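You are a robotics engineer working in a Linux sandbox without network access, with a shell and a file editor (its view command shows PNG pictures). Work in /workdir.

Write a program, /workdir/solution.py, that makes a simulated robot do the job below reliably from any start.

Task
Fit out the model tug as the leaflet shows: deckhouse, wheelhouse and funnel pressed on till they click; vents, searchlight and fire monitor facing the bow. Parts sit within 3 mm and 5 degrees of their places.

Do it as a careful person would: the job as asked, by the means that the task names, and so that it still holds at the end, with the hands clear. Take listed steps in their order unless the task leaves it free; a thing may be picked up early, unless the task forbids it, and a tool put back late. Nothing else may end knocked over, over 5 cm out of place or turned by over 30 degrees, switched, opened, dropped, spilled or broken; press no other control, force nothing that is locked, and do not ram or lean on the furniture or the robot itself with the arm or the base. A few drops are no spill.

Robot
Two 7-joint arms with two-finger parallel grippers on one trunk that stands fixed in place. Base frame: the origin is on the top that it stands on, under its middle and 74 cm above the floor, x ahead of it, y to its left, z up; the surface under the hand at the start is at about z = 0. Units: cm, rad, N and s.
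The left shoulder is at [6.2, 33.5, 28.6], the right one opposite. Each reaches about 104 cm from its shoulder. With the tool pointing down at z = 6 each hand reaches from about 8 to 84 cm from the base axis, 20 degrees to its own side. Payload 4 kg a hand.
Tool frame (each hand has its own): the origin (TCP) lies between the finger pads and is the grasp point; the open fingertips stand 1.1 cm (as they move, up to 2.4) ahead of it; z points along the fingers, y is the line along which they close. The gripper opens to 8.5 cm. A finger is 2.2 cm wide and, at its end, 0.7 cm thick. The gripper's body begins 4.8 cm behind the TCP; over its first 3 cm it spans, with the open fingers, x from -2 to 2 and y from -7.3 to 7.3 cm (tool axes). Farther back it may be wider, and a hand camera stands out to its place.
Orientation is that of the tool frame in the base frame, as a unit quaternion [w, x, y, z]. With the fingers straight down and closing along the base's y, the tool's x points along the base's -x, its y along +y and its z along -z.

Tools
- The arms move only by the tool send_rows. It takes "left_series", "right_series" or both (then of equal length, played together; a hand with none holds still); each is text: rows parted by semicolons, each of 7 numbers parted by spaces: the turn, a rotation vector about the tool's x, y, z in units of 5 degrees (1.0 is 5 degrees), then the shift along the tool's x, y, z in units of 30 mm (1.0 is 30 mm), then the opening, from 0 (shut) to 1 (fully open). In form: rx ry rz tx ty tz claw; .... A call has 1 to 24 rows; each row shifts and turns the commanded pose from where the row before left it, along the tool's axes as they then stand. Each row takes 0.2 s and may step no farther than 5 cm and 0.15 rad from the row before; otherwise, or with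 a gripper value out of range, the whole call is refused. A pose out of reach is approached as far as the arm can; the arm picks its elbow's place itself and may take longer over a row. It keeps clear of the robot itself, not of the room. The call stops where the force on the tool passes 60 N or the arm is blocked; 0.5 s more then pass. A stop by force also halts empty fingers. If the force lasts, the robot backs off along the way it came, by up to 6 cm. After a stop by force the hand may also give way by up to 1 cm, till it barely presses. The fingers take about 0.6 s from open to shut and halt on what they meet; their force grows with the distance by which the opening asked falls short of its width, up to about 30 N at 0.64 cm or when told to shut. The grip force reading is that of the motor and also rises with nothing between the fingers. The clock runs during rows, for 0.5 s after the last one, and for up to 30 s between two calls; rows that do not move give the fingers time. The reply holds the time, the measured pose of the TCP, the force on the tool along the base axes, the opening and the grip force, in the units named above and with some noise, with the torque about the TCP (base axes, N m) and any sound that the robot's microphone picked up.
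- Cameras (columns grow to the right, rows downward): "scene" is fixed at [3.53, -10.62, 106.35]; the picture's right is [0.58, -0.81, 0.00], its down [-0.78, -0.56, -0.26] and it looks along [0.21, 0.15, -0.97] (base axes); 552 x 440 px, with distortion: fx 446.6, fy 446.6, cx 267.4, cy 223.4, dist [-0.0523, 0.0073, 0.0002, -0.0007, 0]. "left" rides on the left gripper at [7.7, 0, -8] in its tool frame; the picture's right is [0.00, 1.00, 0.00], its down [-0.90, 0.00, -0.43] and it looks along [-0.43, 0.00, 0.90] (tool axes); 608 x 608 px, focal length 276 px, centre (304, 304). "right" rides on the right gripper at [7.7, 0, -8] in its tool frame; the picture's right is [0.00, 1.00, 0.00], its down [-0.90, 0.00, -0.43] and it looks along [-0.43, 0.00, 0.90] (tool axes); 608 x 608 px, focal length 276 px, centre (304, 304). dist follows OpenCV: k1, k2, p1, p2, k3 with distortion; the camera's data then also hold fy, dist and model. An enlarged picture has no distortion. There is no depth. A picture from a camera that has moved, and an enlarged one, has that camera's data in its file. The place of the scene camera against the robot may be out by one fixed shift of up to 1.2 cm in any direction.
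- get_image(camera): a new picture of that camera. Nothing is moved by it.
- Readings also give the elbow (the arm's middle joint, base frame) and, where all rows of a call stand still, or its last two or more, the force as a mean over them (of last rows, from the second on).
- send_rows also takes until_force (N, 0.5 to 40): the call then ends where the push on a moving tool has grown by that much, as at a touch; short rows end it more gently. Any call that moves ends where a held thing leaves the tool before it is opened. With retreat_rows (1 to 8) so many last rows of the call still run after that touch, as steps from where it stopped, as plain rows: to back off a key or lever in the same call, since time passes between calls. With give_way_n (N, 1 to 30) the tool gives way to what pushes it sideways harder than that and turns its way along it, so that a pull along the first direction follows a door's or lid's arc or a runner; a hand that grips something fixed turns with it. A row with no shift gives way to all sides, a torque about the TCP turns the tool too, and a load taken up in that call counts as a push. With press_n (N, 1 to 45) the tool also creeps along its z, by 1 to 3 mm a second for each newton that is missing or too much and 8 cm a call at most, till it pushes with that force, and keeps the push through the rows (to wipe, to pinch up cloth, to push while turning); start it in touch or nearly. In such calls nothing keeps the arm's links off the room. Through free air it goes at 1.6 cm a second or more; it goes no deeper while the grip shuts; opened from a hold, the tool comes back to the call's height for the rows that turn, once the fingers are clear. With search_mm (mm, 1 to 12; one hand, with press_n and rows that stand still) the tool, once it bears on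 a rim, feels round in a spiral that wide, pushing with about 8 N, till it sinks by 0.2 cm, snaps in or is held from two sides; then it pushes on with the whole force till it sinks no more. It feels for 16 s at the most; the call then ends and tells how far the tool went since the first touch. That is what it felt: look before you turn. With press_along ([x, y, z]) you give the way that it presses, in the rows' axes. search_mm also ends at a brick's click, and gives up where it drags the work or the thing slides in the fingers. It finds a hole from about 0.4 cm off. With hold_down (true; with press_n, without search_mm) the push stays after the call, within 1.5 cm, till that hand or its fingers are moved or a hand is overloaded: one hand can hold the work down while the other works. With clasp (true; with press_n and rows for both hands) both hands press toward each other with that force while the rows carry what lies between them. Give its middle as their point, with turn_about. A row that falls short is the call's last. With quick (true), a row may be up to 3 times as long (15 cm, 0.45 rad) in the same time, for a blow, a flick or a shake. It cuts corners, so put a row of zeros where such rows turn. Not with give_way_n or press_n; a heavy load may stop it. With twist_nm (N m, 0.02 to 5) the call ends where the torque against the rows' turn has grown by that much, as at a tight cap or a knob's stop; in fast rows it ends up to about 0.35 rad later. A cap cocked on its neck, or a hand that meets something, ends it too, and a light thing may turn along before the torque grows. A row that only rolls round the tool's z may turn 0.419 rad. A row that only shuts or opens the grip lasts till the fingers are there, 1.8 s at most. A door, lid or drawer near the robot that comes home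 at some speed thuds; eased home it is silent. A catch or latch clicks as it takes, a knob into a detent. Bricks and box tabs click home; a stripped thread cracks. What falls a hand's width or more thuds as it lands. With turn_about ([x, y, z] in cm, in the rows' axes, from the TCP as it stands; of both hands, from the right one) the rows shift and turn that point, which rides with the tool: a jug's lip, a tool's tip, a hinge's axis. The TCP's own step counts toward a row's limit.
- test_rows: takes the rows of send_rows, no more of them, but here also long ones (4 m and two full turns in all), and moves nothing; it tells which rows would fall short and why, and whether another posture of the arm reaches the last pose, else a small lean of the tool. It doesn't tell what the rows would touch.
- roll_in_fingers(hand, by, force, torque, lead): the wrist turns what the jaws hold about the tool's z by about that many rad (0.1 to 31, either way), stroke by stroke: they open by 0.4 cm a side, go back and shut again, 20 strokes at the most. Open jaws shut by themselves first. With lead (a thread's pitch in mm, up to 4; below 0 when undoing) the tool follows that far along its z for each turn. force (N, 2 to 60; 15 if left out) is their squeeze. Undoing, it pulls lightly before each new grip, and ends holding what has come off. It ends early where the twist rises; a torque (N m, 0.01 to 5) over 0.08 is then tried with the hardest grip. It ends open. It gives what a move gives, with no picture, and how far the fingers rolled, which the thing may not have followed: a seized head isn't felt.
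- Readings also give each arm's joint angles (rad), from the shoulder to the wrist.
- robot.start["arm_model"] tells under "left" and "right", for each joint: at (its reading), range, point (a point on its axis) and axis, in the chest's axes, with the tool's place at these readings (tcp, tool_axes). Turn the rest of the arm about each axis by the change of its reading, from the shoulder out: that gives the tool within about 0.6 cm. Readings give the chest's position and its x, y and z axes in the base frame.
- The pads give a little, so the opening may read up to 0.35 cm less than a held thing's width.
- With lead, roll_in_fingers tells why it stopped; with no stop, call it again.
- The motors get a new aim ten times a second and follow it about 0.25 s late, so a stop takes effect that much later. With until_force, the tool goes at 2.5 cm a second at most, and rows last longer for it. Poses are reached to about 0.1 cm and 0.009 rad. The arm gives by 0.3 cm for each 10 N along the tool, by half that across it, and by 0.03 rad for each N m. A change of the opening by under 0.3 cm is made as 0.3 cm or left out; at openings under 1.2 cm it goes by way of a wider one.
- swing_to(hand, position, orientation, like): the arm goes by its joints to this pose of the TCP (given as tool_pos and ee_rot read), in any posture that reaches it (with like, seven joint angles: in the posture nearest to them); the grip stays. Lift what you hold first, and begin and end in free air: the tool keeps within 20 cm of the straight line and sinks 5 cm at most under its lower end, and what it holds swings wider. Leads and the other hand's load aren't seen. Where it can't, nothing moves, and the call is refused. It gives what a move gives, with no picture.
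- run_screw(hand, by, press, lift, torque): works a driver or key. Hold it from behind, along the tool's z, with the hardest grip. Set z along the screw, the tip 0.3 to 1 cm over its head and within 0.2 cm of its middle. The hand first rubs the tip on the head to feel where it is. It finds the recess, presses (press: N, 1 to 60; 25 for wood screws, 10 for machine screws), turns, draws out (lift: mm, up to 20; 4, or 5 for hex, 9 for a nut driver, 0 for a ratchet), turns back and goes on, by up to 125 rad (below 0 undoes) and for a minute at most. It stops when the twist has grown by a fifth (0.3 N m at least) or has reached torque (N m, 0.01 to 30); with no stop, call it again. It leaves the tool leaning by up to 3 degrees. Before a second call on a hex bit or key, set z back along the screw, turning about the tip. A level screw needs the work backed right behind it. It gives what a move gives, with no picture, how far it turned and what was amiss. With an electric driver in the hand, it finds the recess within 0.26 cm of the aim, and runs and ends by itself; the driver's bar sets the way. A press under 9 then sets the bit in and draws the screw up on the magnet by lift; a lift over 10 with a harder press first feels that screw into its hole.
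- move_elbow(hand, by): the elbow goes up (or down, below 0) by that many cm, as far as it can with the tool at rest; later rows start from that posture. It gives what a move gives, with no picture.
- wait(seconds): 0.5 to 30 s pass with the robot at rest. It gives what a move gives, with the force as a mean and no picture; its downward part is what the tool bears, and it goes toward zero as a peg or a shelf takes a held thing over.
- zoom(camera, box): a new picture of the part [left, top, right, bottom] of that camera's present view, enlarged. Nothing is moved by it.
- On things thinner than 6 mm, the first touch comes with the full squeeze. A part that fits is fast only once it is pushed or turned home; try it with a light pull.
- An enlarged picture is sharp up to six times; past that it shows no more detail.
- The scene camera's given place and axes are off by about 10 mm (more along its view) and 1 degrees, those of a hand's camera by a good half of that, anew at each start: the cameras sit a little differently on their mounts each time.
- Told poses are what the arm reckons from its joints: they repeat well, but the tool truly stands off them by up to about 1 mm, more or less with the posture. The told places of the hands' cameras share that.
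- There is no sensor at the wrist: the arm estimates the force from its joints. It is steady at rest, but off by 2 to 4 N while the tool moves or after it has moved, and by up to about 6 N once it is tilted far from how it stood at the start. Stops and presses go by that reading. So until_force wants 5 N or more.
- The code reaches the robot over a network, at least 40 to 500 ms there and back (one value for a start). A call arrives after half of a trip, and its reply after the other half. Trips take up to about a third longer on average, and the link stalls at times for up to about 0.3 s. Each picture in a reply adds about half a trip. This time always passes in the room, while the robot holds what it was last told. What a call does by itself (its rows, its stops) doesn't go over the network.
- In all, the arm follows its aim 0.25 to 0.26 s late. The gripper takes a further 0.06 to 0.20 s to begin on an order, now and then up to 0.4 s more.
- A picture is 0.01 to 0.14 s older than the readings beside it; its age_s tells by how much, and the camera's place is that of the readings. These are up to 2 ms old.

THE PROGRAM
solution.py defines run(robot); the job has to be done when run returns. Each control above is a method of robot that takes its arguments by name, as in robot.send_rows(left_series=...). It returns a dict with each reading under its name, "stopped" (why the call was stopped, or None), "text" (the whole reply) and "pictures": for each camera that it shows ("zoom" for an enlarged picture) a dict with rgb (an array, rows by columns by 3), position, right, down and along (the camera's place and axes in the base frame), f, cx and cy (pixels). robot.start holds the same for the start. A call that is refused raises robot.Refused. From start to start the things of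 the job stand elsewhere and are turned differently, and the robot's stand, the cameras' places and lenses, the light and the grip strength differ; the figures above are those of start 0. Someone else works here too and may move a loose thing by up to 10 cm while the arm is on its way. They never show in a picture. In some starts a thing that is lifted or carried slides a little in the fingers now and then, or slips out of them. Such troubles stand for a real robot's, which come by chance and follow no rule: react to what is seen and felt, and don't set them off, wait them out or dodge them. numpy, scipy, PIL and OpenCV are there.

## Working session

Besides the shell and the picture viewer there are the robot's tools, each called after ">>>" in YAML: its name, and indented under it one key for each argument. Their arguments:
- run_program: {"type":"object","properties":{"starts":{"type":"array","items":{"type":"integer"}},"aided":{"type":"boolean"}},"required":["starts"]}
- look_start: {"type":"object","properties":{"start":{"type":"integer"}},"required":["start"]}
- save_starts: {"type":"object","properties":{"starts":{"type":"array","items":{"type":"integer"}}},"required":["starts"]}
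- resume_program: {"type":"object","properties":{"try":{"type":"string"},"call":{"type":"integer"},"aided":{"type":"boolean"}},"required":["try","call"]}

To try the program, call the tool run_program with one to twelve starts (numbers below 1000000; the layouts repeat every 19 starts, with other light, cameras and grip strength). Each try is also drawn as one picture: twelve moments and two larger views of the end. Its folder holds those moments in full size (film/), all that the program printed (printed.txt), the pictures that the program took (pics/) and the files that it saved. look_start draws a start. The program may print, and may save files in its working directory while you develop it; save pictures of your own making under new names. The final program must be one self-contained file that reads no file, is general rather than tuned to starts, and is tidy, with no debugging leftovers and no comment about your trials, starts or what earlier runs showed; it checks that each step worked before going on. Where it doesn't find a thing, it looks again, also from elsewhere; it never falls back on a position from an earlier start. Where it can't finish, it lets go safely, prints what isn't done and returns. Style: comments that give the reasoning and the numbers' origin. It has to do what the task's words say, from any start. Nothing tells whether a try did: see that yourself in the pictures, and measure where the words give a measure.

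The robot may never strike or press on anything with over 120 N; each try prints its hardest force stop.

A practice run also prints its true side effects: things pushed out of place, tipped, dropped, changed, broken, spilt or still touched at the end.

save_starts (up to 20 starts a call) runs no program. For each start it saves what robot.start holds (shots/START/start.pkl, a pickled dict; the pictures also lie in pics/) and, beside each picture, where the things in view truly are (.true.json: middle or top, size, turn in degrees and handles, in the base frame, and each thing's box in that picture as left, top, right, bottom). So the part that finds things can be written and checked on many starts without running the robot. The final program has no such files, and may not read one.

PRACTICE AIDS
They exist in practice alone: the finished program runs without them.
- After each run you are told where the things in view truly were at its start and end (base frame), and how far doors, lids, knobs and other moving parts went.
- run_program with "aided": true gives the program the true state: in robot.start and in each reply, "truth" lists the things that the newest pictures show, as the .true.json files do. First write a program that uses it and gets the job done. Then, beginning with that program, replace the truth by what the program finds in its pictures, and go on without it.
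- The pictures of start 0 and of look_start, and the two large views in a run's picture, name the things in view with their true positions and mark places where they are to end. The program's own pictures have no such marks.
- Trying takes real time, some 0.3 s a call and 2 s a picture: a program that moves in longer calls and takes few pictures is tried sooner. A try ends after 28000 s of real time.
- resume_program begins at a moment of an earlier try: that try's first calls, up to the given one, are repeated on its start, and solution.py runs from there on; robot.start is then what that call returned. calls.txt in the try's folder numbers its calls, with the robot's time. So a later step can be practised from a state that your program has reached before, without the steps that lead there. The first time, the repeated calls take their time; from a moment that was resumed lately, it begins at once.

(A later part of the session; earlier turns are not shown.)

View /tmp/a.png

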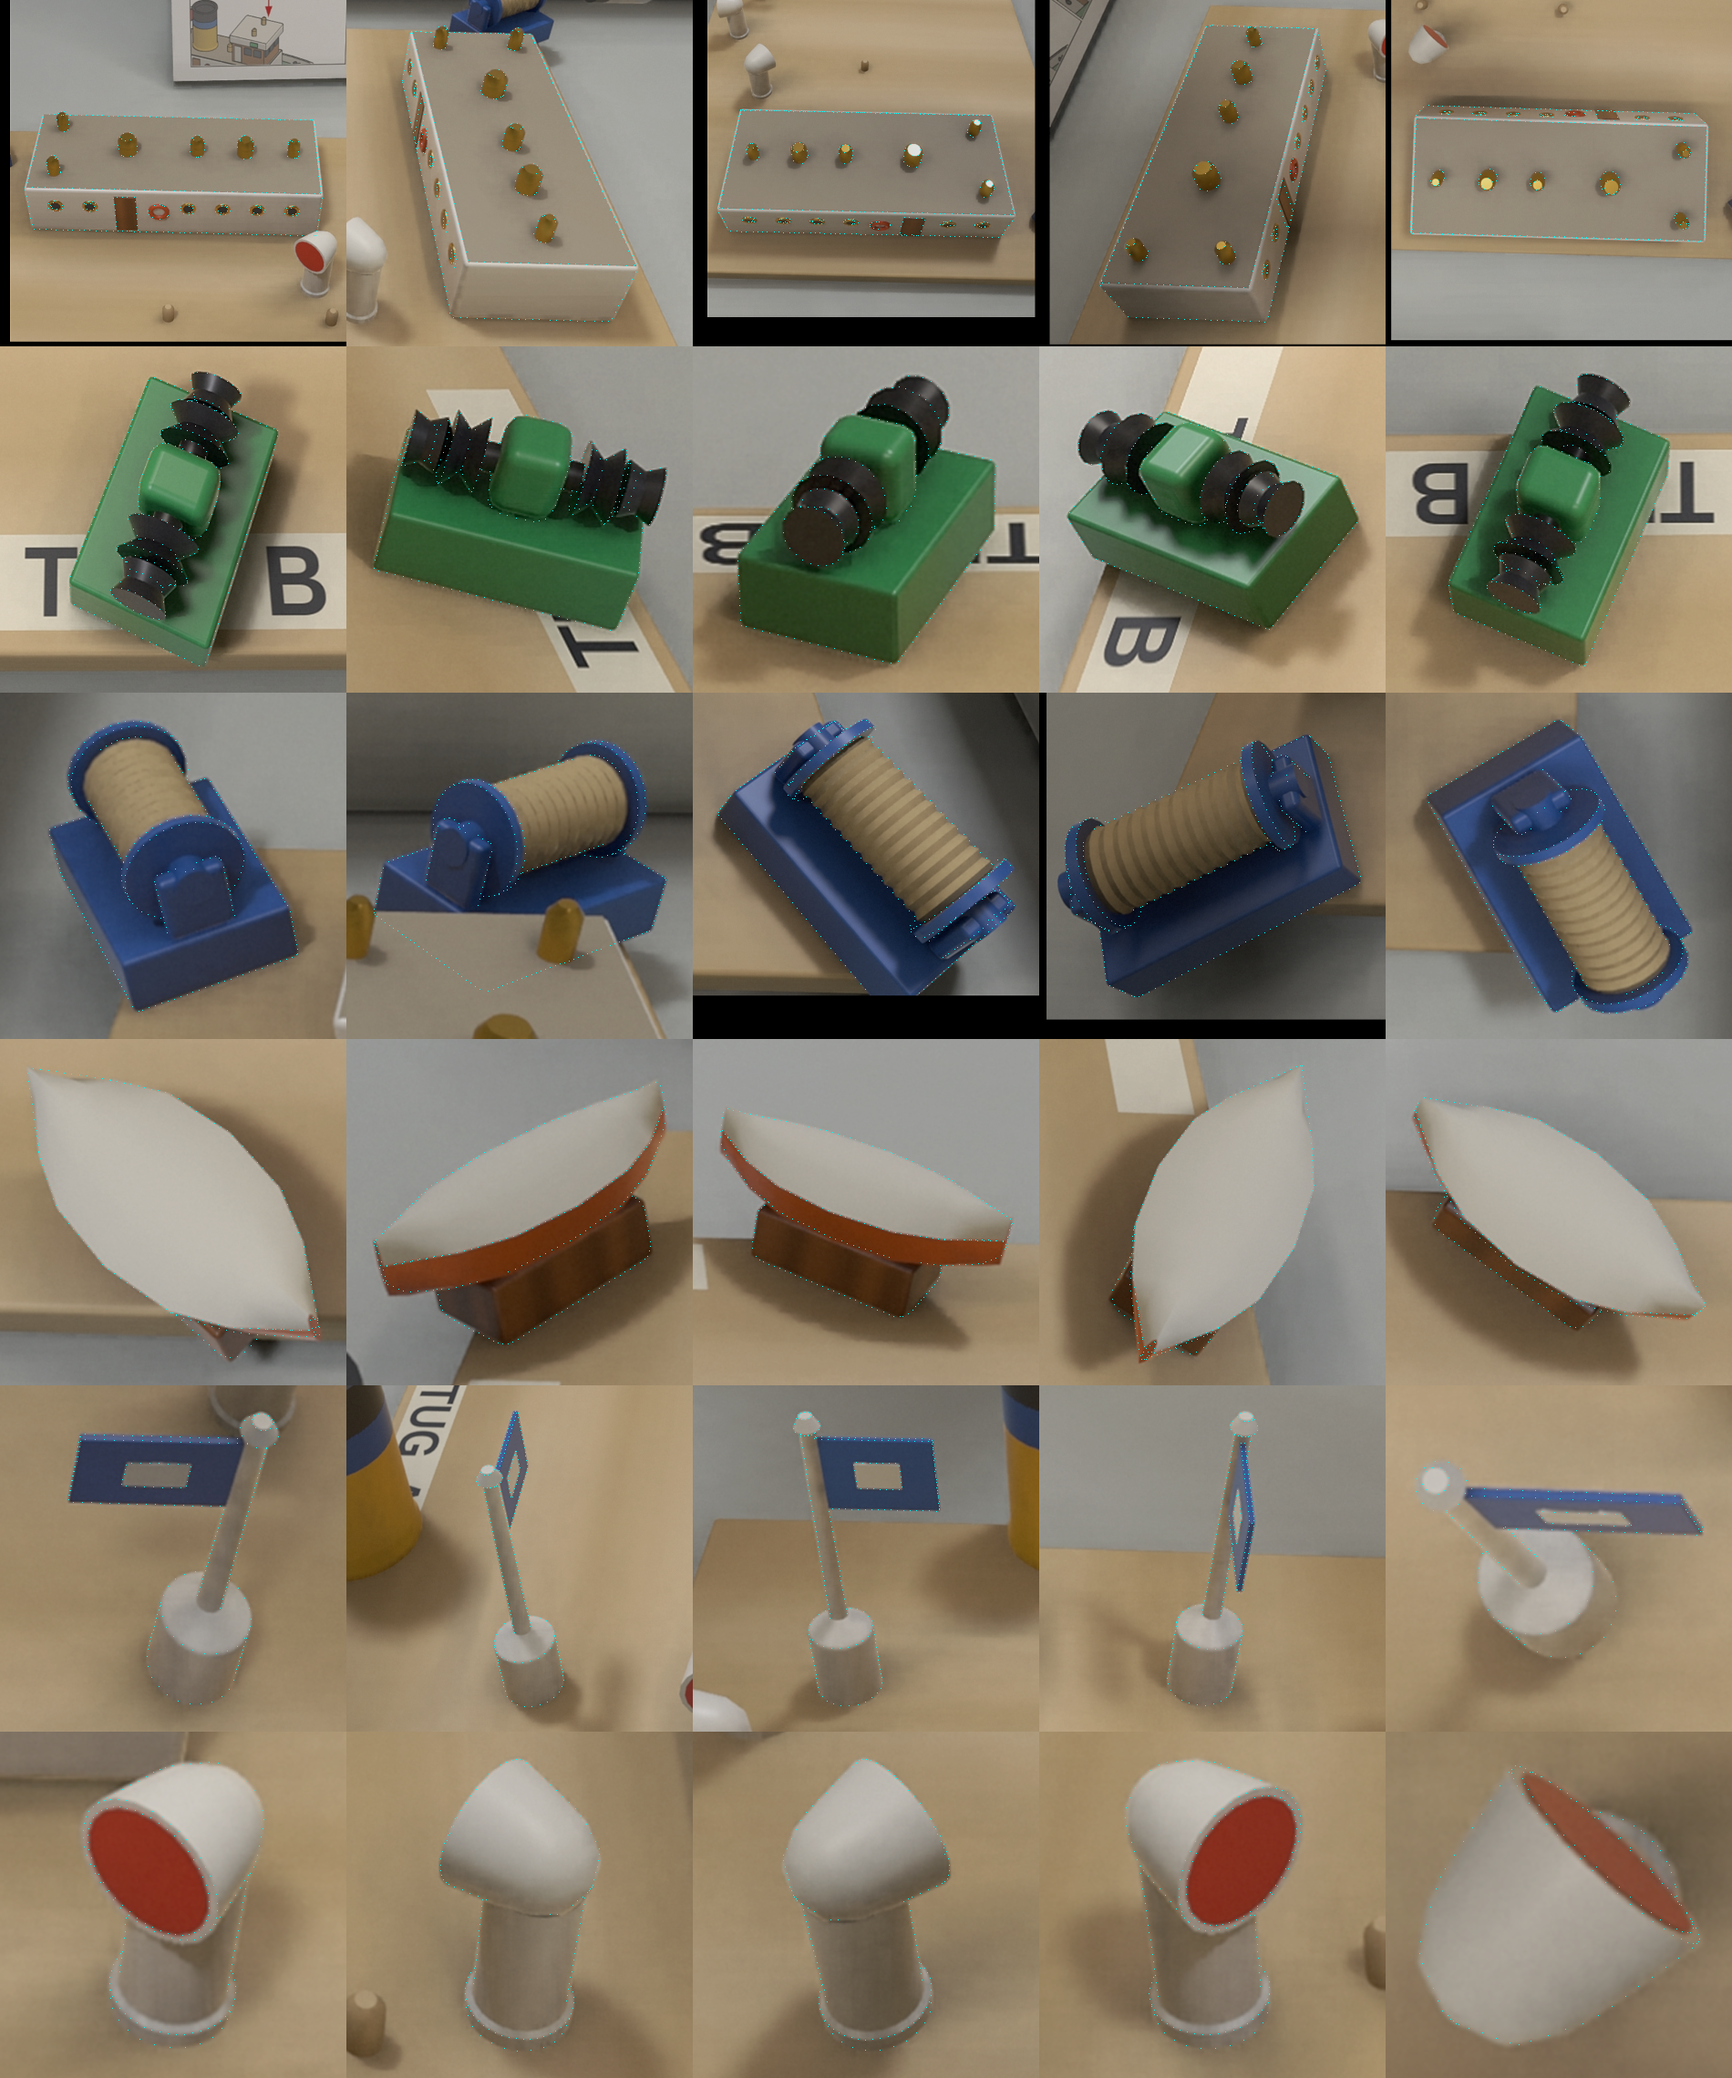

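View /tmp/b.png

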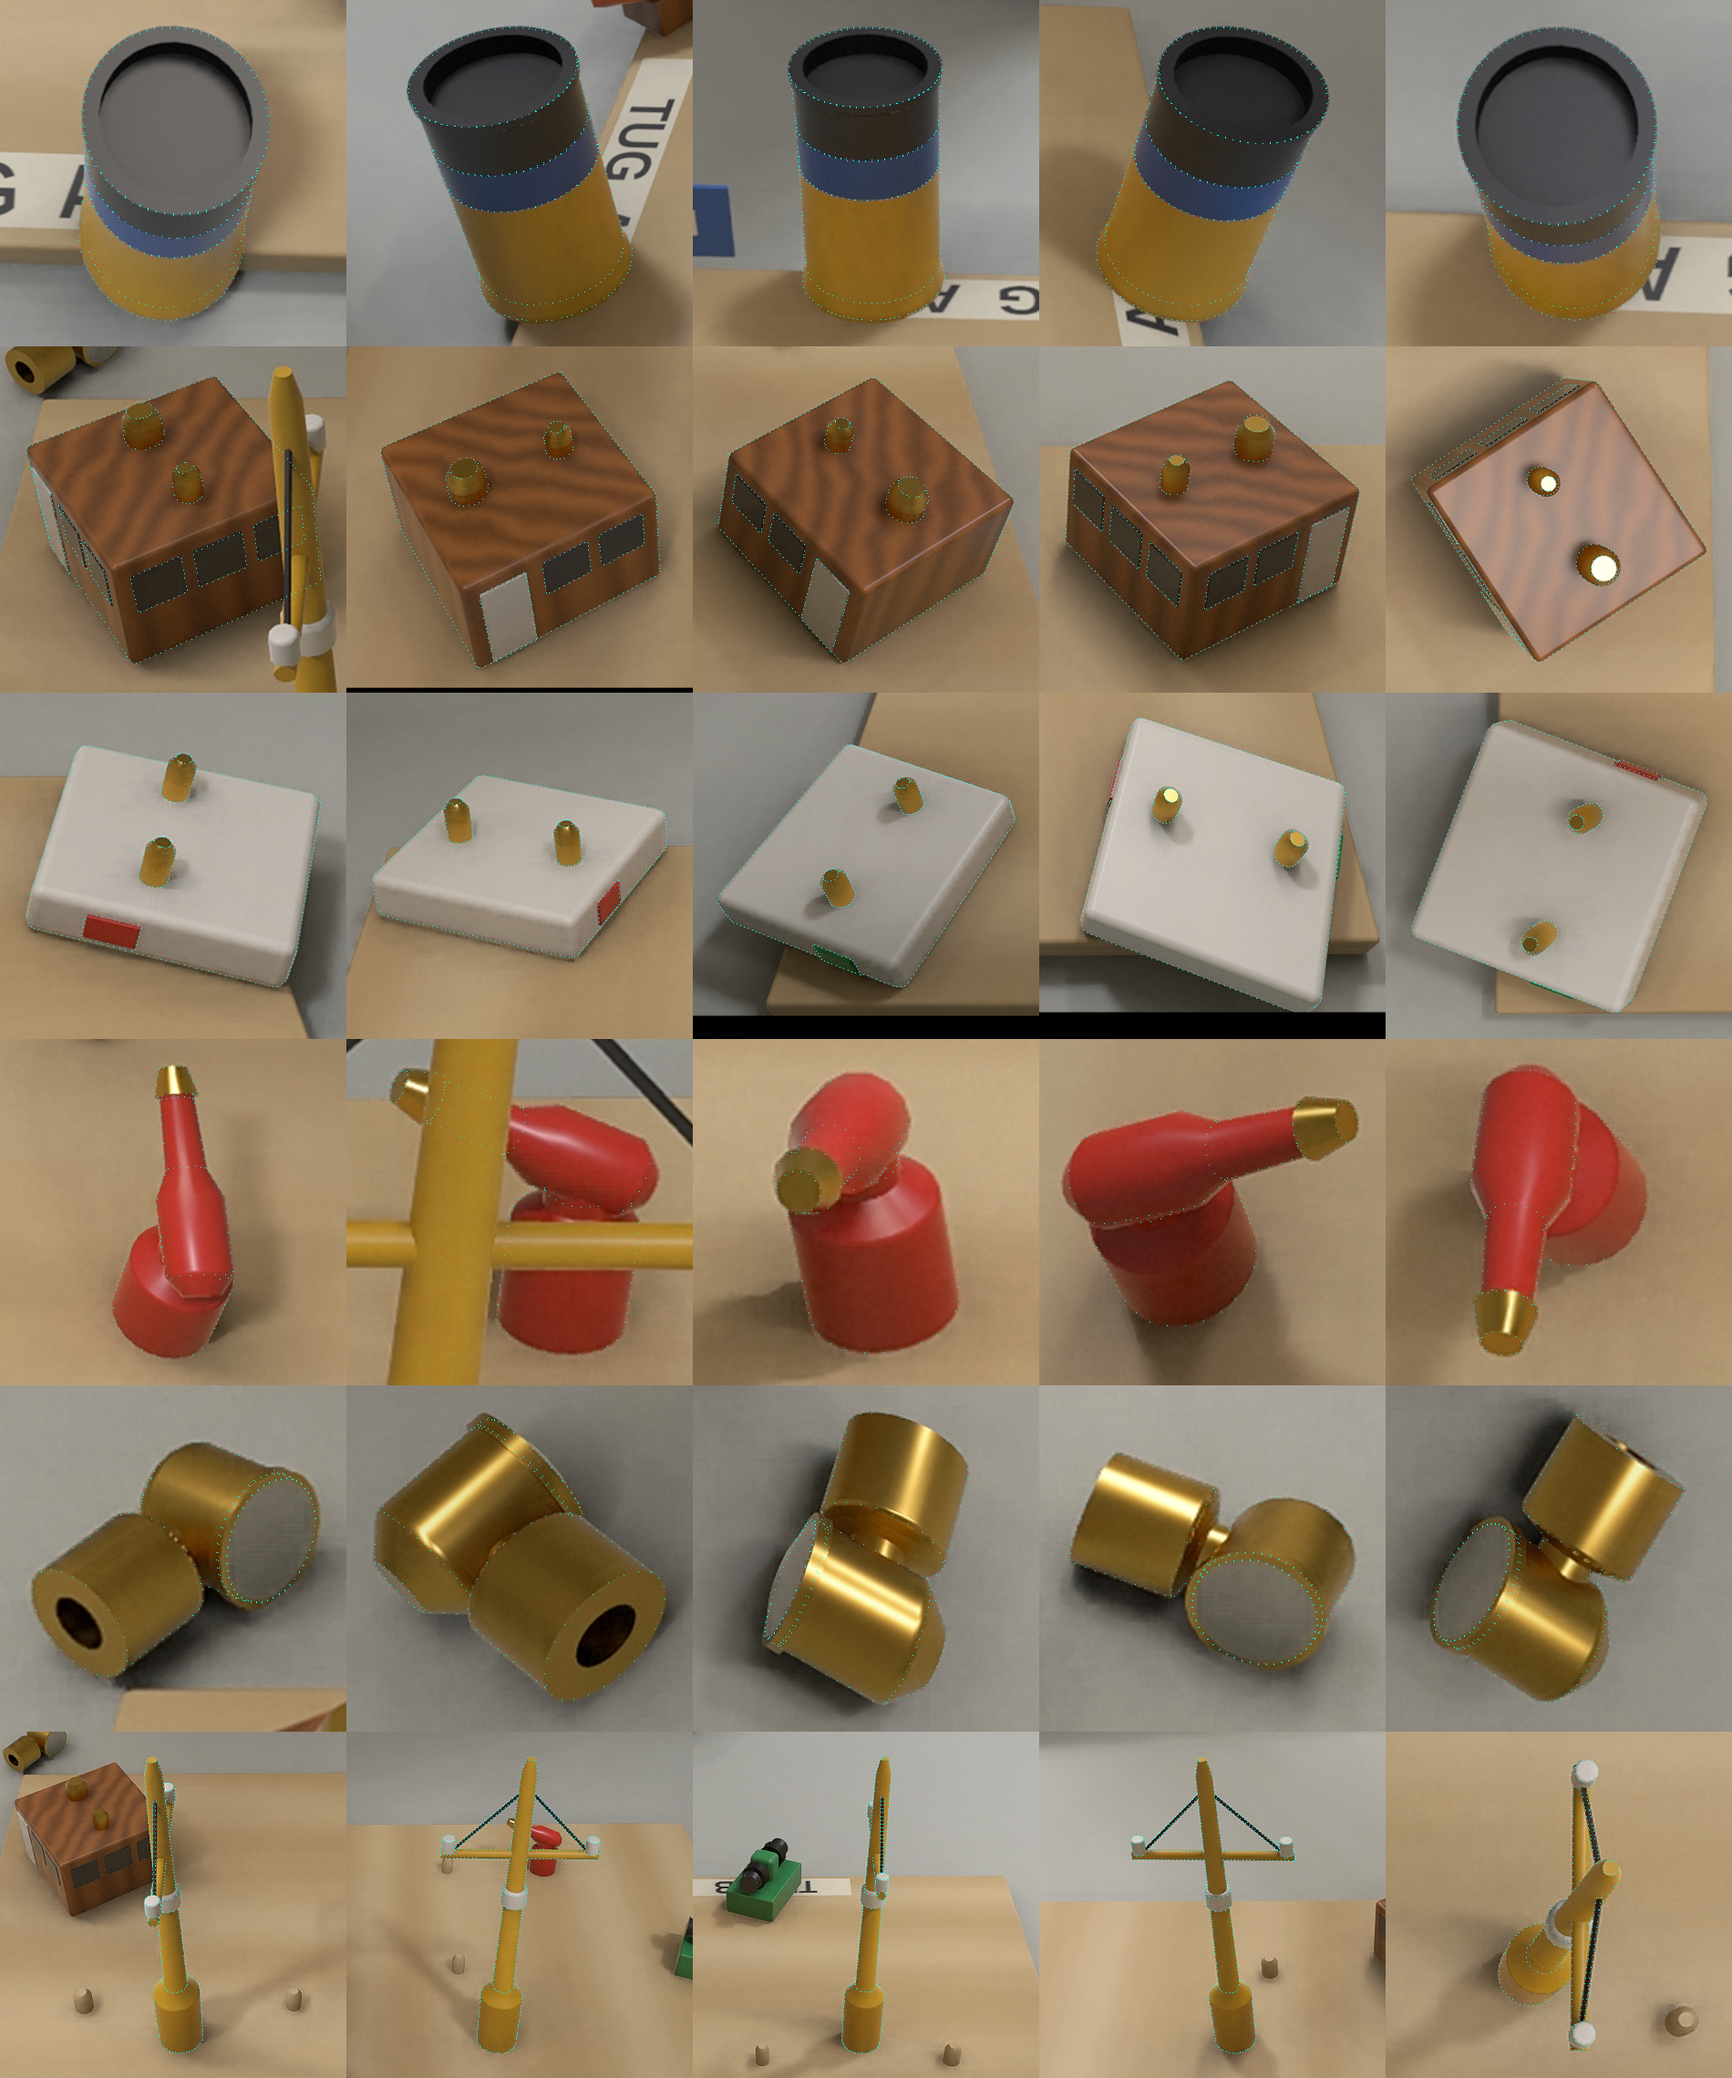

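```bash
cd /workdir; ls; ls dev dev/src runs; cat dev/src/10_geometry.py
```

```text
dev
pics
runs
shots
solution.py
start0
dev:
base0.py
cal0.py
cal7.pkl
draw.py
meas.py
models.txt
models0.txt
mont.py
opt.py
opt7.py
src
tools.py

dev/src:
10_geometry.py
30_view.py

runs:
002_start0
003_start7
005_start11
005_start15
import cv2
import numpy as np
from scipy.spatial import ConvexHull, cKDTree
from scipy.spatial.transform import Rotation

# ---------------------------------------------------------------- poses
# A pose is a 4 x 4 matrix. Lengths are in cm and angles in rad.

X, Y, Z = np.eye(3)
DEG = np.pi / 180
inv, norm = np.linalg.inv, np.linalg.norm


def shift(vector):
    pose = np.eye(4)
    pose[:3, 3] = vector
    return pose


def turn(rotation_vector):
    pose = np.eye(4)
    pose[:3, :3] = cv2.Rodrigues(np.array(rotation_vector, float))[0]
    return pose


def frame(x, y, z, origin=(0, 0, 0)):
    pose = np.eye(4)
    pose[:3] = np.column_stack([x, y, z, origin])
    return pose


def apply(pose, points):
    return points @ pose[:3, :3].T + pose[:3, 3]


def unit(vectors):
    return vectors / np.maximum(norm(vectors, axis=-1, keepdims=True), 1e-9)


def angle(a, b):
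    return float(np.arccos(np.clip(unit(a) @ unit(b), -1, 1)))


def turn_between(first, second):
    """The rotation vector, in base axes, that takes the first pose's axes to the second's."""
    return Rotation.from_matrix(second[:3, :3] @ first[:3, :3].T).as_rotvec()


def tip_onto(a, b):
    """The smallest turn that takes the direction a to the direction b."""
    axis = np.cross(a, b)
    if norm(axis) < 1e-6:
        axis = np.cross(a, X if abs(a[0]) < 0.9 else Y)
    return turn(unit(axis) * angle(a, b))


def about(point, rotation):
    return shift(point) @ rotation @ shift(-np.asarray(point))


def nudged(pose, step, pivot=(0, 0, 0)):
    """The pose shifted by step[:3] and turned by step[3:] about a pivot, all in its own axes."""
    change = turn(step[3:6])
    change[:3, 3] = step[:3] + pivot - change[:3, :3] @ pivot
    return pose @ change


def directions(count):
    """Directions spread evenly over the sphere, on a golden-angle spiral."""
    z = 1 - (2 * np.arange(count) + 1) / count
    around = np.arange(count) * np.pi * (3 - np.sqrt(5))
    return np.column_stack([np.sqrt(1 - z * z) * np.cos(around), np.sqrt(1 - z * z) * np.sin(around), z])


def grid(*axes):
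    return np.stack(np.meshgrid(*axes, indexing="ij"), -1).reshape(-1, len(axes)).astype(float)


# ---------------------------------------------------------------- shapes
# A shape is a union of convex solids, each given by its colour and its corner points.

def box(x, y, z, rounding=0.0):
    """Corner points of a box. A span is (low, high), or one number for +-number."""
    spans = np.array([(-s, s) if np.isscalar(s) else s for s in (x, y, z)], float)
    if not rounding:
        return grid(*spans)
    ball = unit(grid(*[(-1, -0.41, 0, 0.41, 1)] * 3)) * rounding
    return (grid(*(spans + [rounding, -rounding]))[:, None] + ball).reshape(-1, 3)


def turned(profile, at=(0, 0, 0), axis=Z, sides=24):
    """Points of a solid of revolution. The profile lists (radius, distance along the axis)."""
    around = np.arange(sides) * 2 * np.pi / sides
    points = np.array([(r * np.cos(a), r * np.sin(a), h) for r, h in profile for a in around])
    return apply(shift(at) @ tip_onto(Z, np.array(axis, float)), points)


def rod(start, end, radius, sides=24):
    along = np.subtract(end, start)
    return turned([(radius, 0), (radius, norm(along))], start, along, sides)


def both_sides(solids):
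    """The solids together with their mirror images in the plane y = 0."""
    return solids + [(colour, points * [1, -1, 1]) for colour, points in solids]


class Shape:
    """What a thing looks like and what room it takes, in its own frame.

    Solids whose colour is None only take room and hide what is behind them; lines are extra
    polylines along which a picture shows an edge.
    """

    def __init__(self, solids, spacing=0.1, lines=()):
        hulls = [ConvexHull(points) for _, points in solids]
        faces = [np.unique(hull.equations.round(5), axis=0) for hull in hulls]
        self.spacing = spacing
        self.planes = np.vstack(faces).astype(np.float32)
        self.plane_counts = np.array([len(f) for f in faces])
        self.solid_centres = np.array([(hull.min_bound + hull.max_bound) / 2 for hull in hulls])
        self.solid_radii = np.array([norm(hull.points - centre, axis=1).max()
                                     for hull, centre in zip(hulls, self.solid_centres)])
        points = np.vstack([hull.points[hull.vertices] for hull in hulls])
        self.corners = points[ConvexHull(points).vertices]
        self.centre = (points.min(0) + points.max(0)) / 2
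        self.radius = norm(points - self.centre, axis=1).max()

        edges = [self._edge_samples(hull) for hull, (colour, _) in zip(hulls, solids) if colour]
        edges += [self._line_samples(np.array(line[:-1], float), np.array(line[1:], float),
                                     np.zeros((len(line) - 1, 6))) for line in lines]
        edges = np.vstack(edges + [np.zeros((0, 13))])
        self.edges = edges[self.distance(edges[:, :3]) > -0.015]

        skins = [self._skin_samples(hull) for hull in hulls]
        colours = np.repeat([COLOUR_NAMES.index(c) if c else -1 for c, _ in solids], [len(s) for s in skins])
        skin = np.vstack(skins)
        outer = self.distance(skin[:, :3] + 0.01 * skin[:, 3:]) > 0
        self.skin, self.skin_normals, self.skin_colours = skin[outer, :3], skin[outer, 3:], colours[outer]
        cloud = np.vstack([points, self.edges[:, :3], self.skin])
        self.cloud = cloud[np.unique(np.round(cloud / (2 * spacing)), axis=0, return_index=True)[1]]
        self.templates = None

    def _line_samples(self, starts, ends, normals):
        """Rows of point, tangent, the two faces' normals and the length that the row stands for."""
        lengths = norm(ends - starts, axis=1)
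        counts = np.maximum(np.round(lengths / self.spacing), 1).astype(int)
        line = np.repeat(np.arange(len(counts)), counts)
        share = (np.arange(len(line)) - (np.cumsum(counts) - counts)[line] + 0.5) / counts[line]
        along = (ends - starts)[line]
        return np.column_stack([starts[line] + share[:, None] * along, unit(along), normals[line],
                                (lengths / counts)[line]])

    def _edge_samples(self, hull):
        face, corner = np.nonzero(hull.neighbors > np.arange(len(hull.neighbors))[:, None])
        normals = np.hstack([hull.equations[face, :3], hull.equations[hull.neighbors[face, corner], :3]])
        bent = (normals[:, :3] * normals[:, 3:]).sum(1) < 0.99999
        starts, ends = (hull.points[hull.simplices[face, (corner + k) % 3]] for k in (1, 2))
        return self._line_samples(starts[bent], ends[bent], normals[bent])

    def _skin_samples(self, hull):
        """Rows of point and normal, spread evenly over a solid."""
        triangles = hull.points[hull.simplices]
        areas = norm(np.cross(triangles[:, 1] - triangles[:, 0], triangles[:, 2] - triangles[:, 0]), axis=1) / 2
        count = int(areas.sum() / self.spacing ** 2) + 1
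        face = np.searchsorted(np.cumsum(areas), (np.arange(count) + 0.5) / count * areas.sum())
        weights = np.random.default_rng(0).dirichlet([1, 1, 1], count)
        return np.hstack([(triangles[face] * weights[:, :, None]).sum(1), hull.equations[face, :3]])

    def _planes_of(self, chosen):
        counts = self.plane_counts[chosen]
        return self.planes[np.repeat(chosen, self.plane_counts)], np.cumsum(counts) - counts

    def distance(self, points, limit=3.0):
        """How far points lie outside the shape (below 0: inside), up to a limit; never too much."""
        result = np.full(len(points), limit)
        ends = np.cumsum(self.plane_counts)
        for centre, radius, end, count in zip(self.solid_centres, self.solid_radii, ends, self.plane_counts):
            near = np.flatnonzero(((points - centre) ** 2).sum(1) < (radius + limit) ** 2)
            if len(near):
                planes = self.planes[end - count:end]
                result[near] = np.minimum(result[near], (points[near] @ planes[:, :3].T + planes[:, 3]).max(1))
        return result

    def hides(self, points, eye, grow=-0.012):
        """Which points the shape hides from an eye. It is shrunk a little, so as not to hide its own skin."""
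        rays = unit(points - eye)
        centres = self.solid_centres - eye
        miss = (centres ** 2).sum(1) - (rays @ centres.T) ** 2
        near = miss < (self.solid_radii + 2 * max(grow, 0)) ** 2
        hidden, tested = np.zeros(len(points), bool), near.any(1)
        if tested.any():
            planes, firsts = self._planes_of(near.any(0))
            outside = (planes[:, :3] @ eye + planes[:, 3] - grow).astype(np.float32)
            approach = (eye - points[tested]).astype(np.float32) @ planes[:, :3].T + np.float32(1e-12)
            crossing = outside / approach
            enter = np.maximum.reduceat(np.where(approach > 0, crossing, 0), firsts, axis=1)
            leave = np.minimum.reduceat(np.where(approach > 0, 1, crossing), firsts, axis=1)
            hidden[tested] = (np.maximum(enter, 0) < np.minimum(leave, 1)).any(1)
        return hidden

    def outline(self, eye, count):
        """Up to count points on the edges that an eye sees, their tangents, and those edges' length."""
        points, first, second = self.edges[:, :3], self.edges[:, 6:9], self.edges[:, 9:12]
        facing = [((eye - points) * normal).sum(1) >= 0 for normal in (first, second)]
        crease = (first * second).sum(1) < np.cos(38 * DEG)
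        edges = self.edges[(facing[0] != facing[1]) | (crease & facing[0])]
        # Drawn by the length that the eye sees, so that edges seen end-on count for little.
        lengths = np.cumsum(edges[:, 12] * norm(np.cross(edges[:, 3:6], unit(eye - edges[:, :3])), axis=1))
        edges = edges[np.searchsorted(lengths, (np.arange(count) + 0.5) / count * lengths[-1])]
        edges = edges[~self.hides(edges[:, :3], eye)]
        return edges[:, :3], edges[:, 3:6], lengths[-1] * len(edges) / count

    def face(self, eye, count):
        """Up to count points on the skin that an eye sees, and their colours."""
        seen = np.maximum((self.skin_normals * unit(eye - self.skin)).sum(1), 0) * (self.skin_colours >= 0)
        areas = np.cumsum(seen)
        chosen = np.searchsorted(areas, (np.arange(count) + 0.5) / count * areas[-1])
        chosen = chosen[~self.hides(self.skin[chosen], eye)]
        return self.skin[chosen], self.skin_colours[chosen]
```

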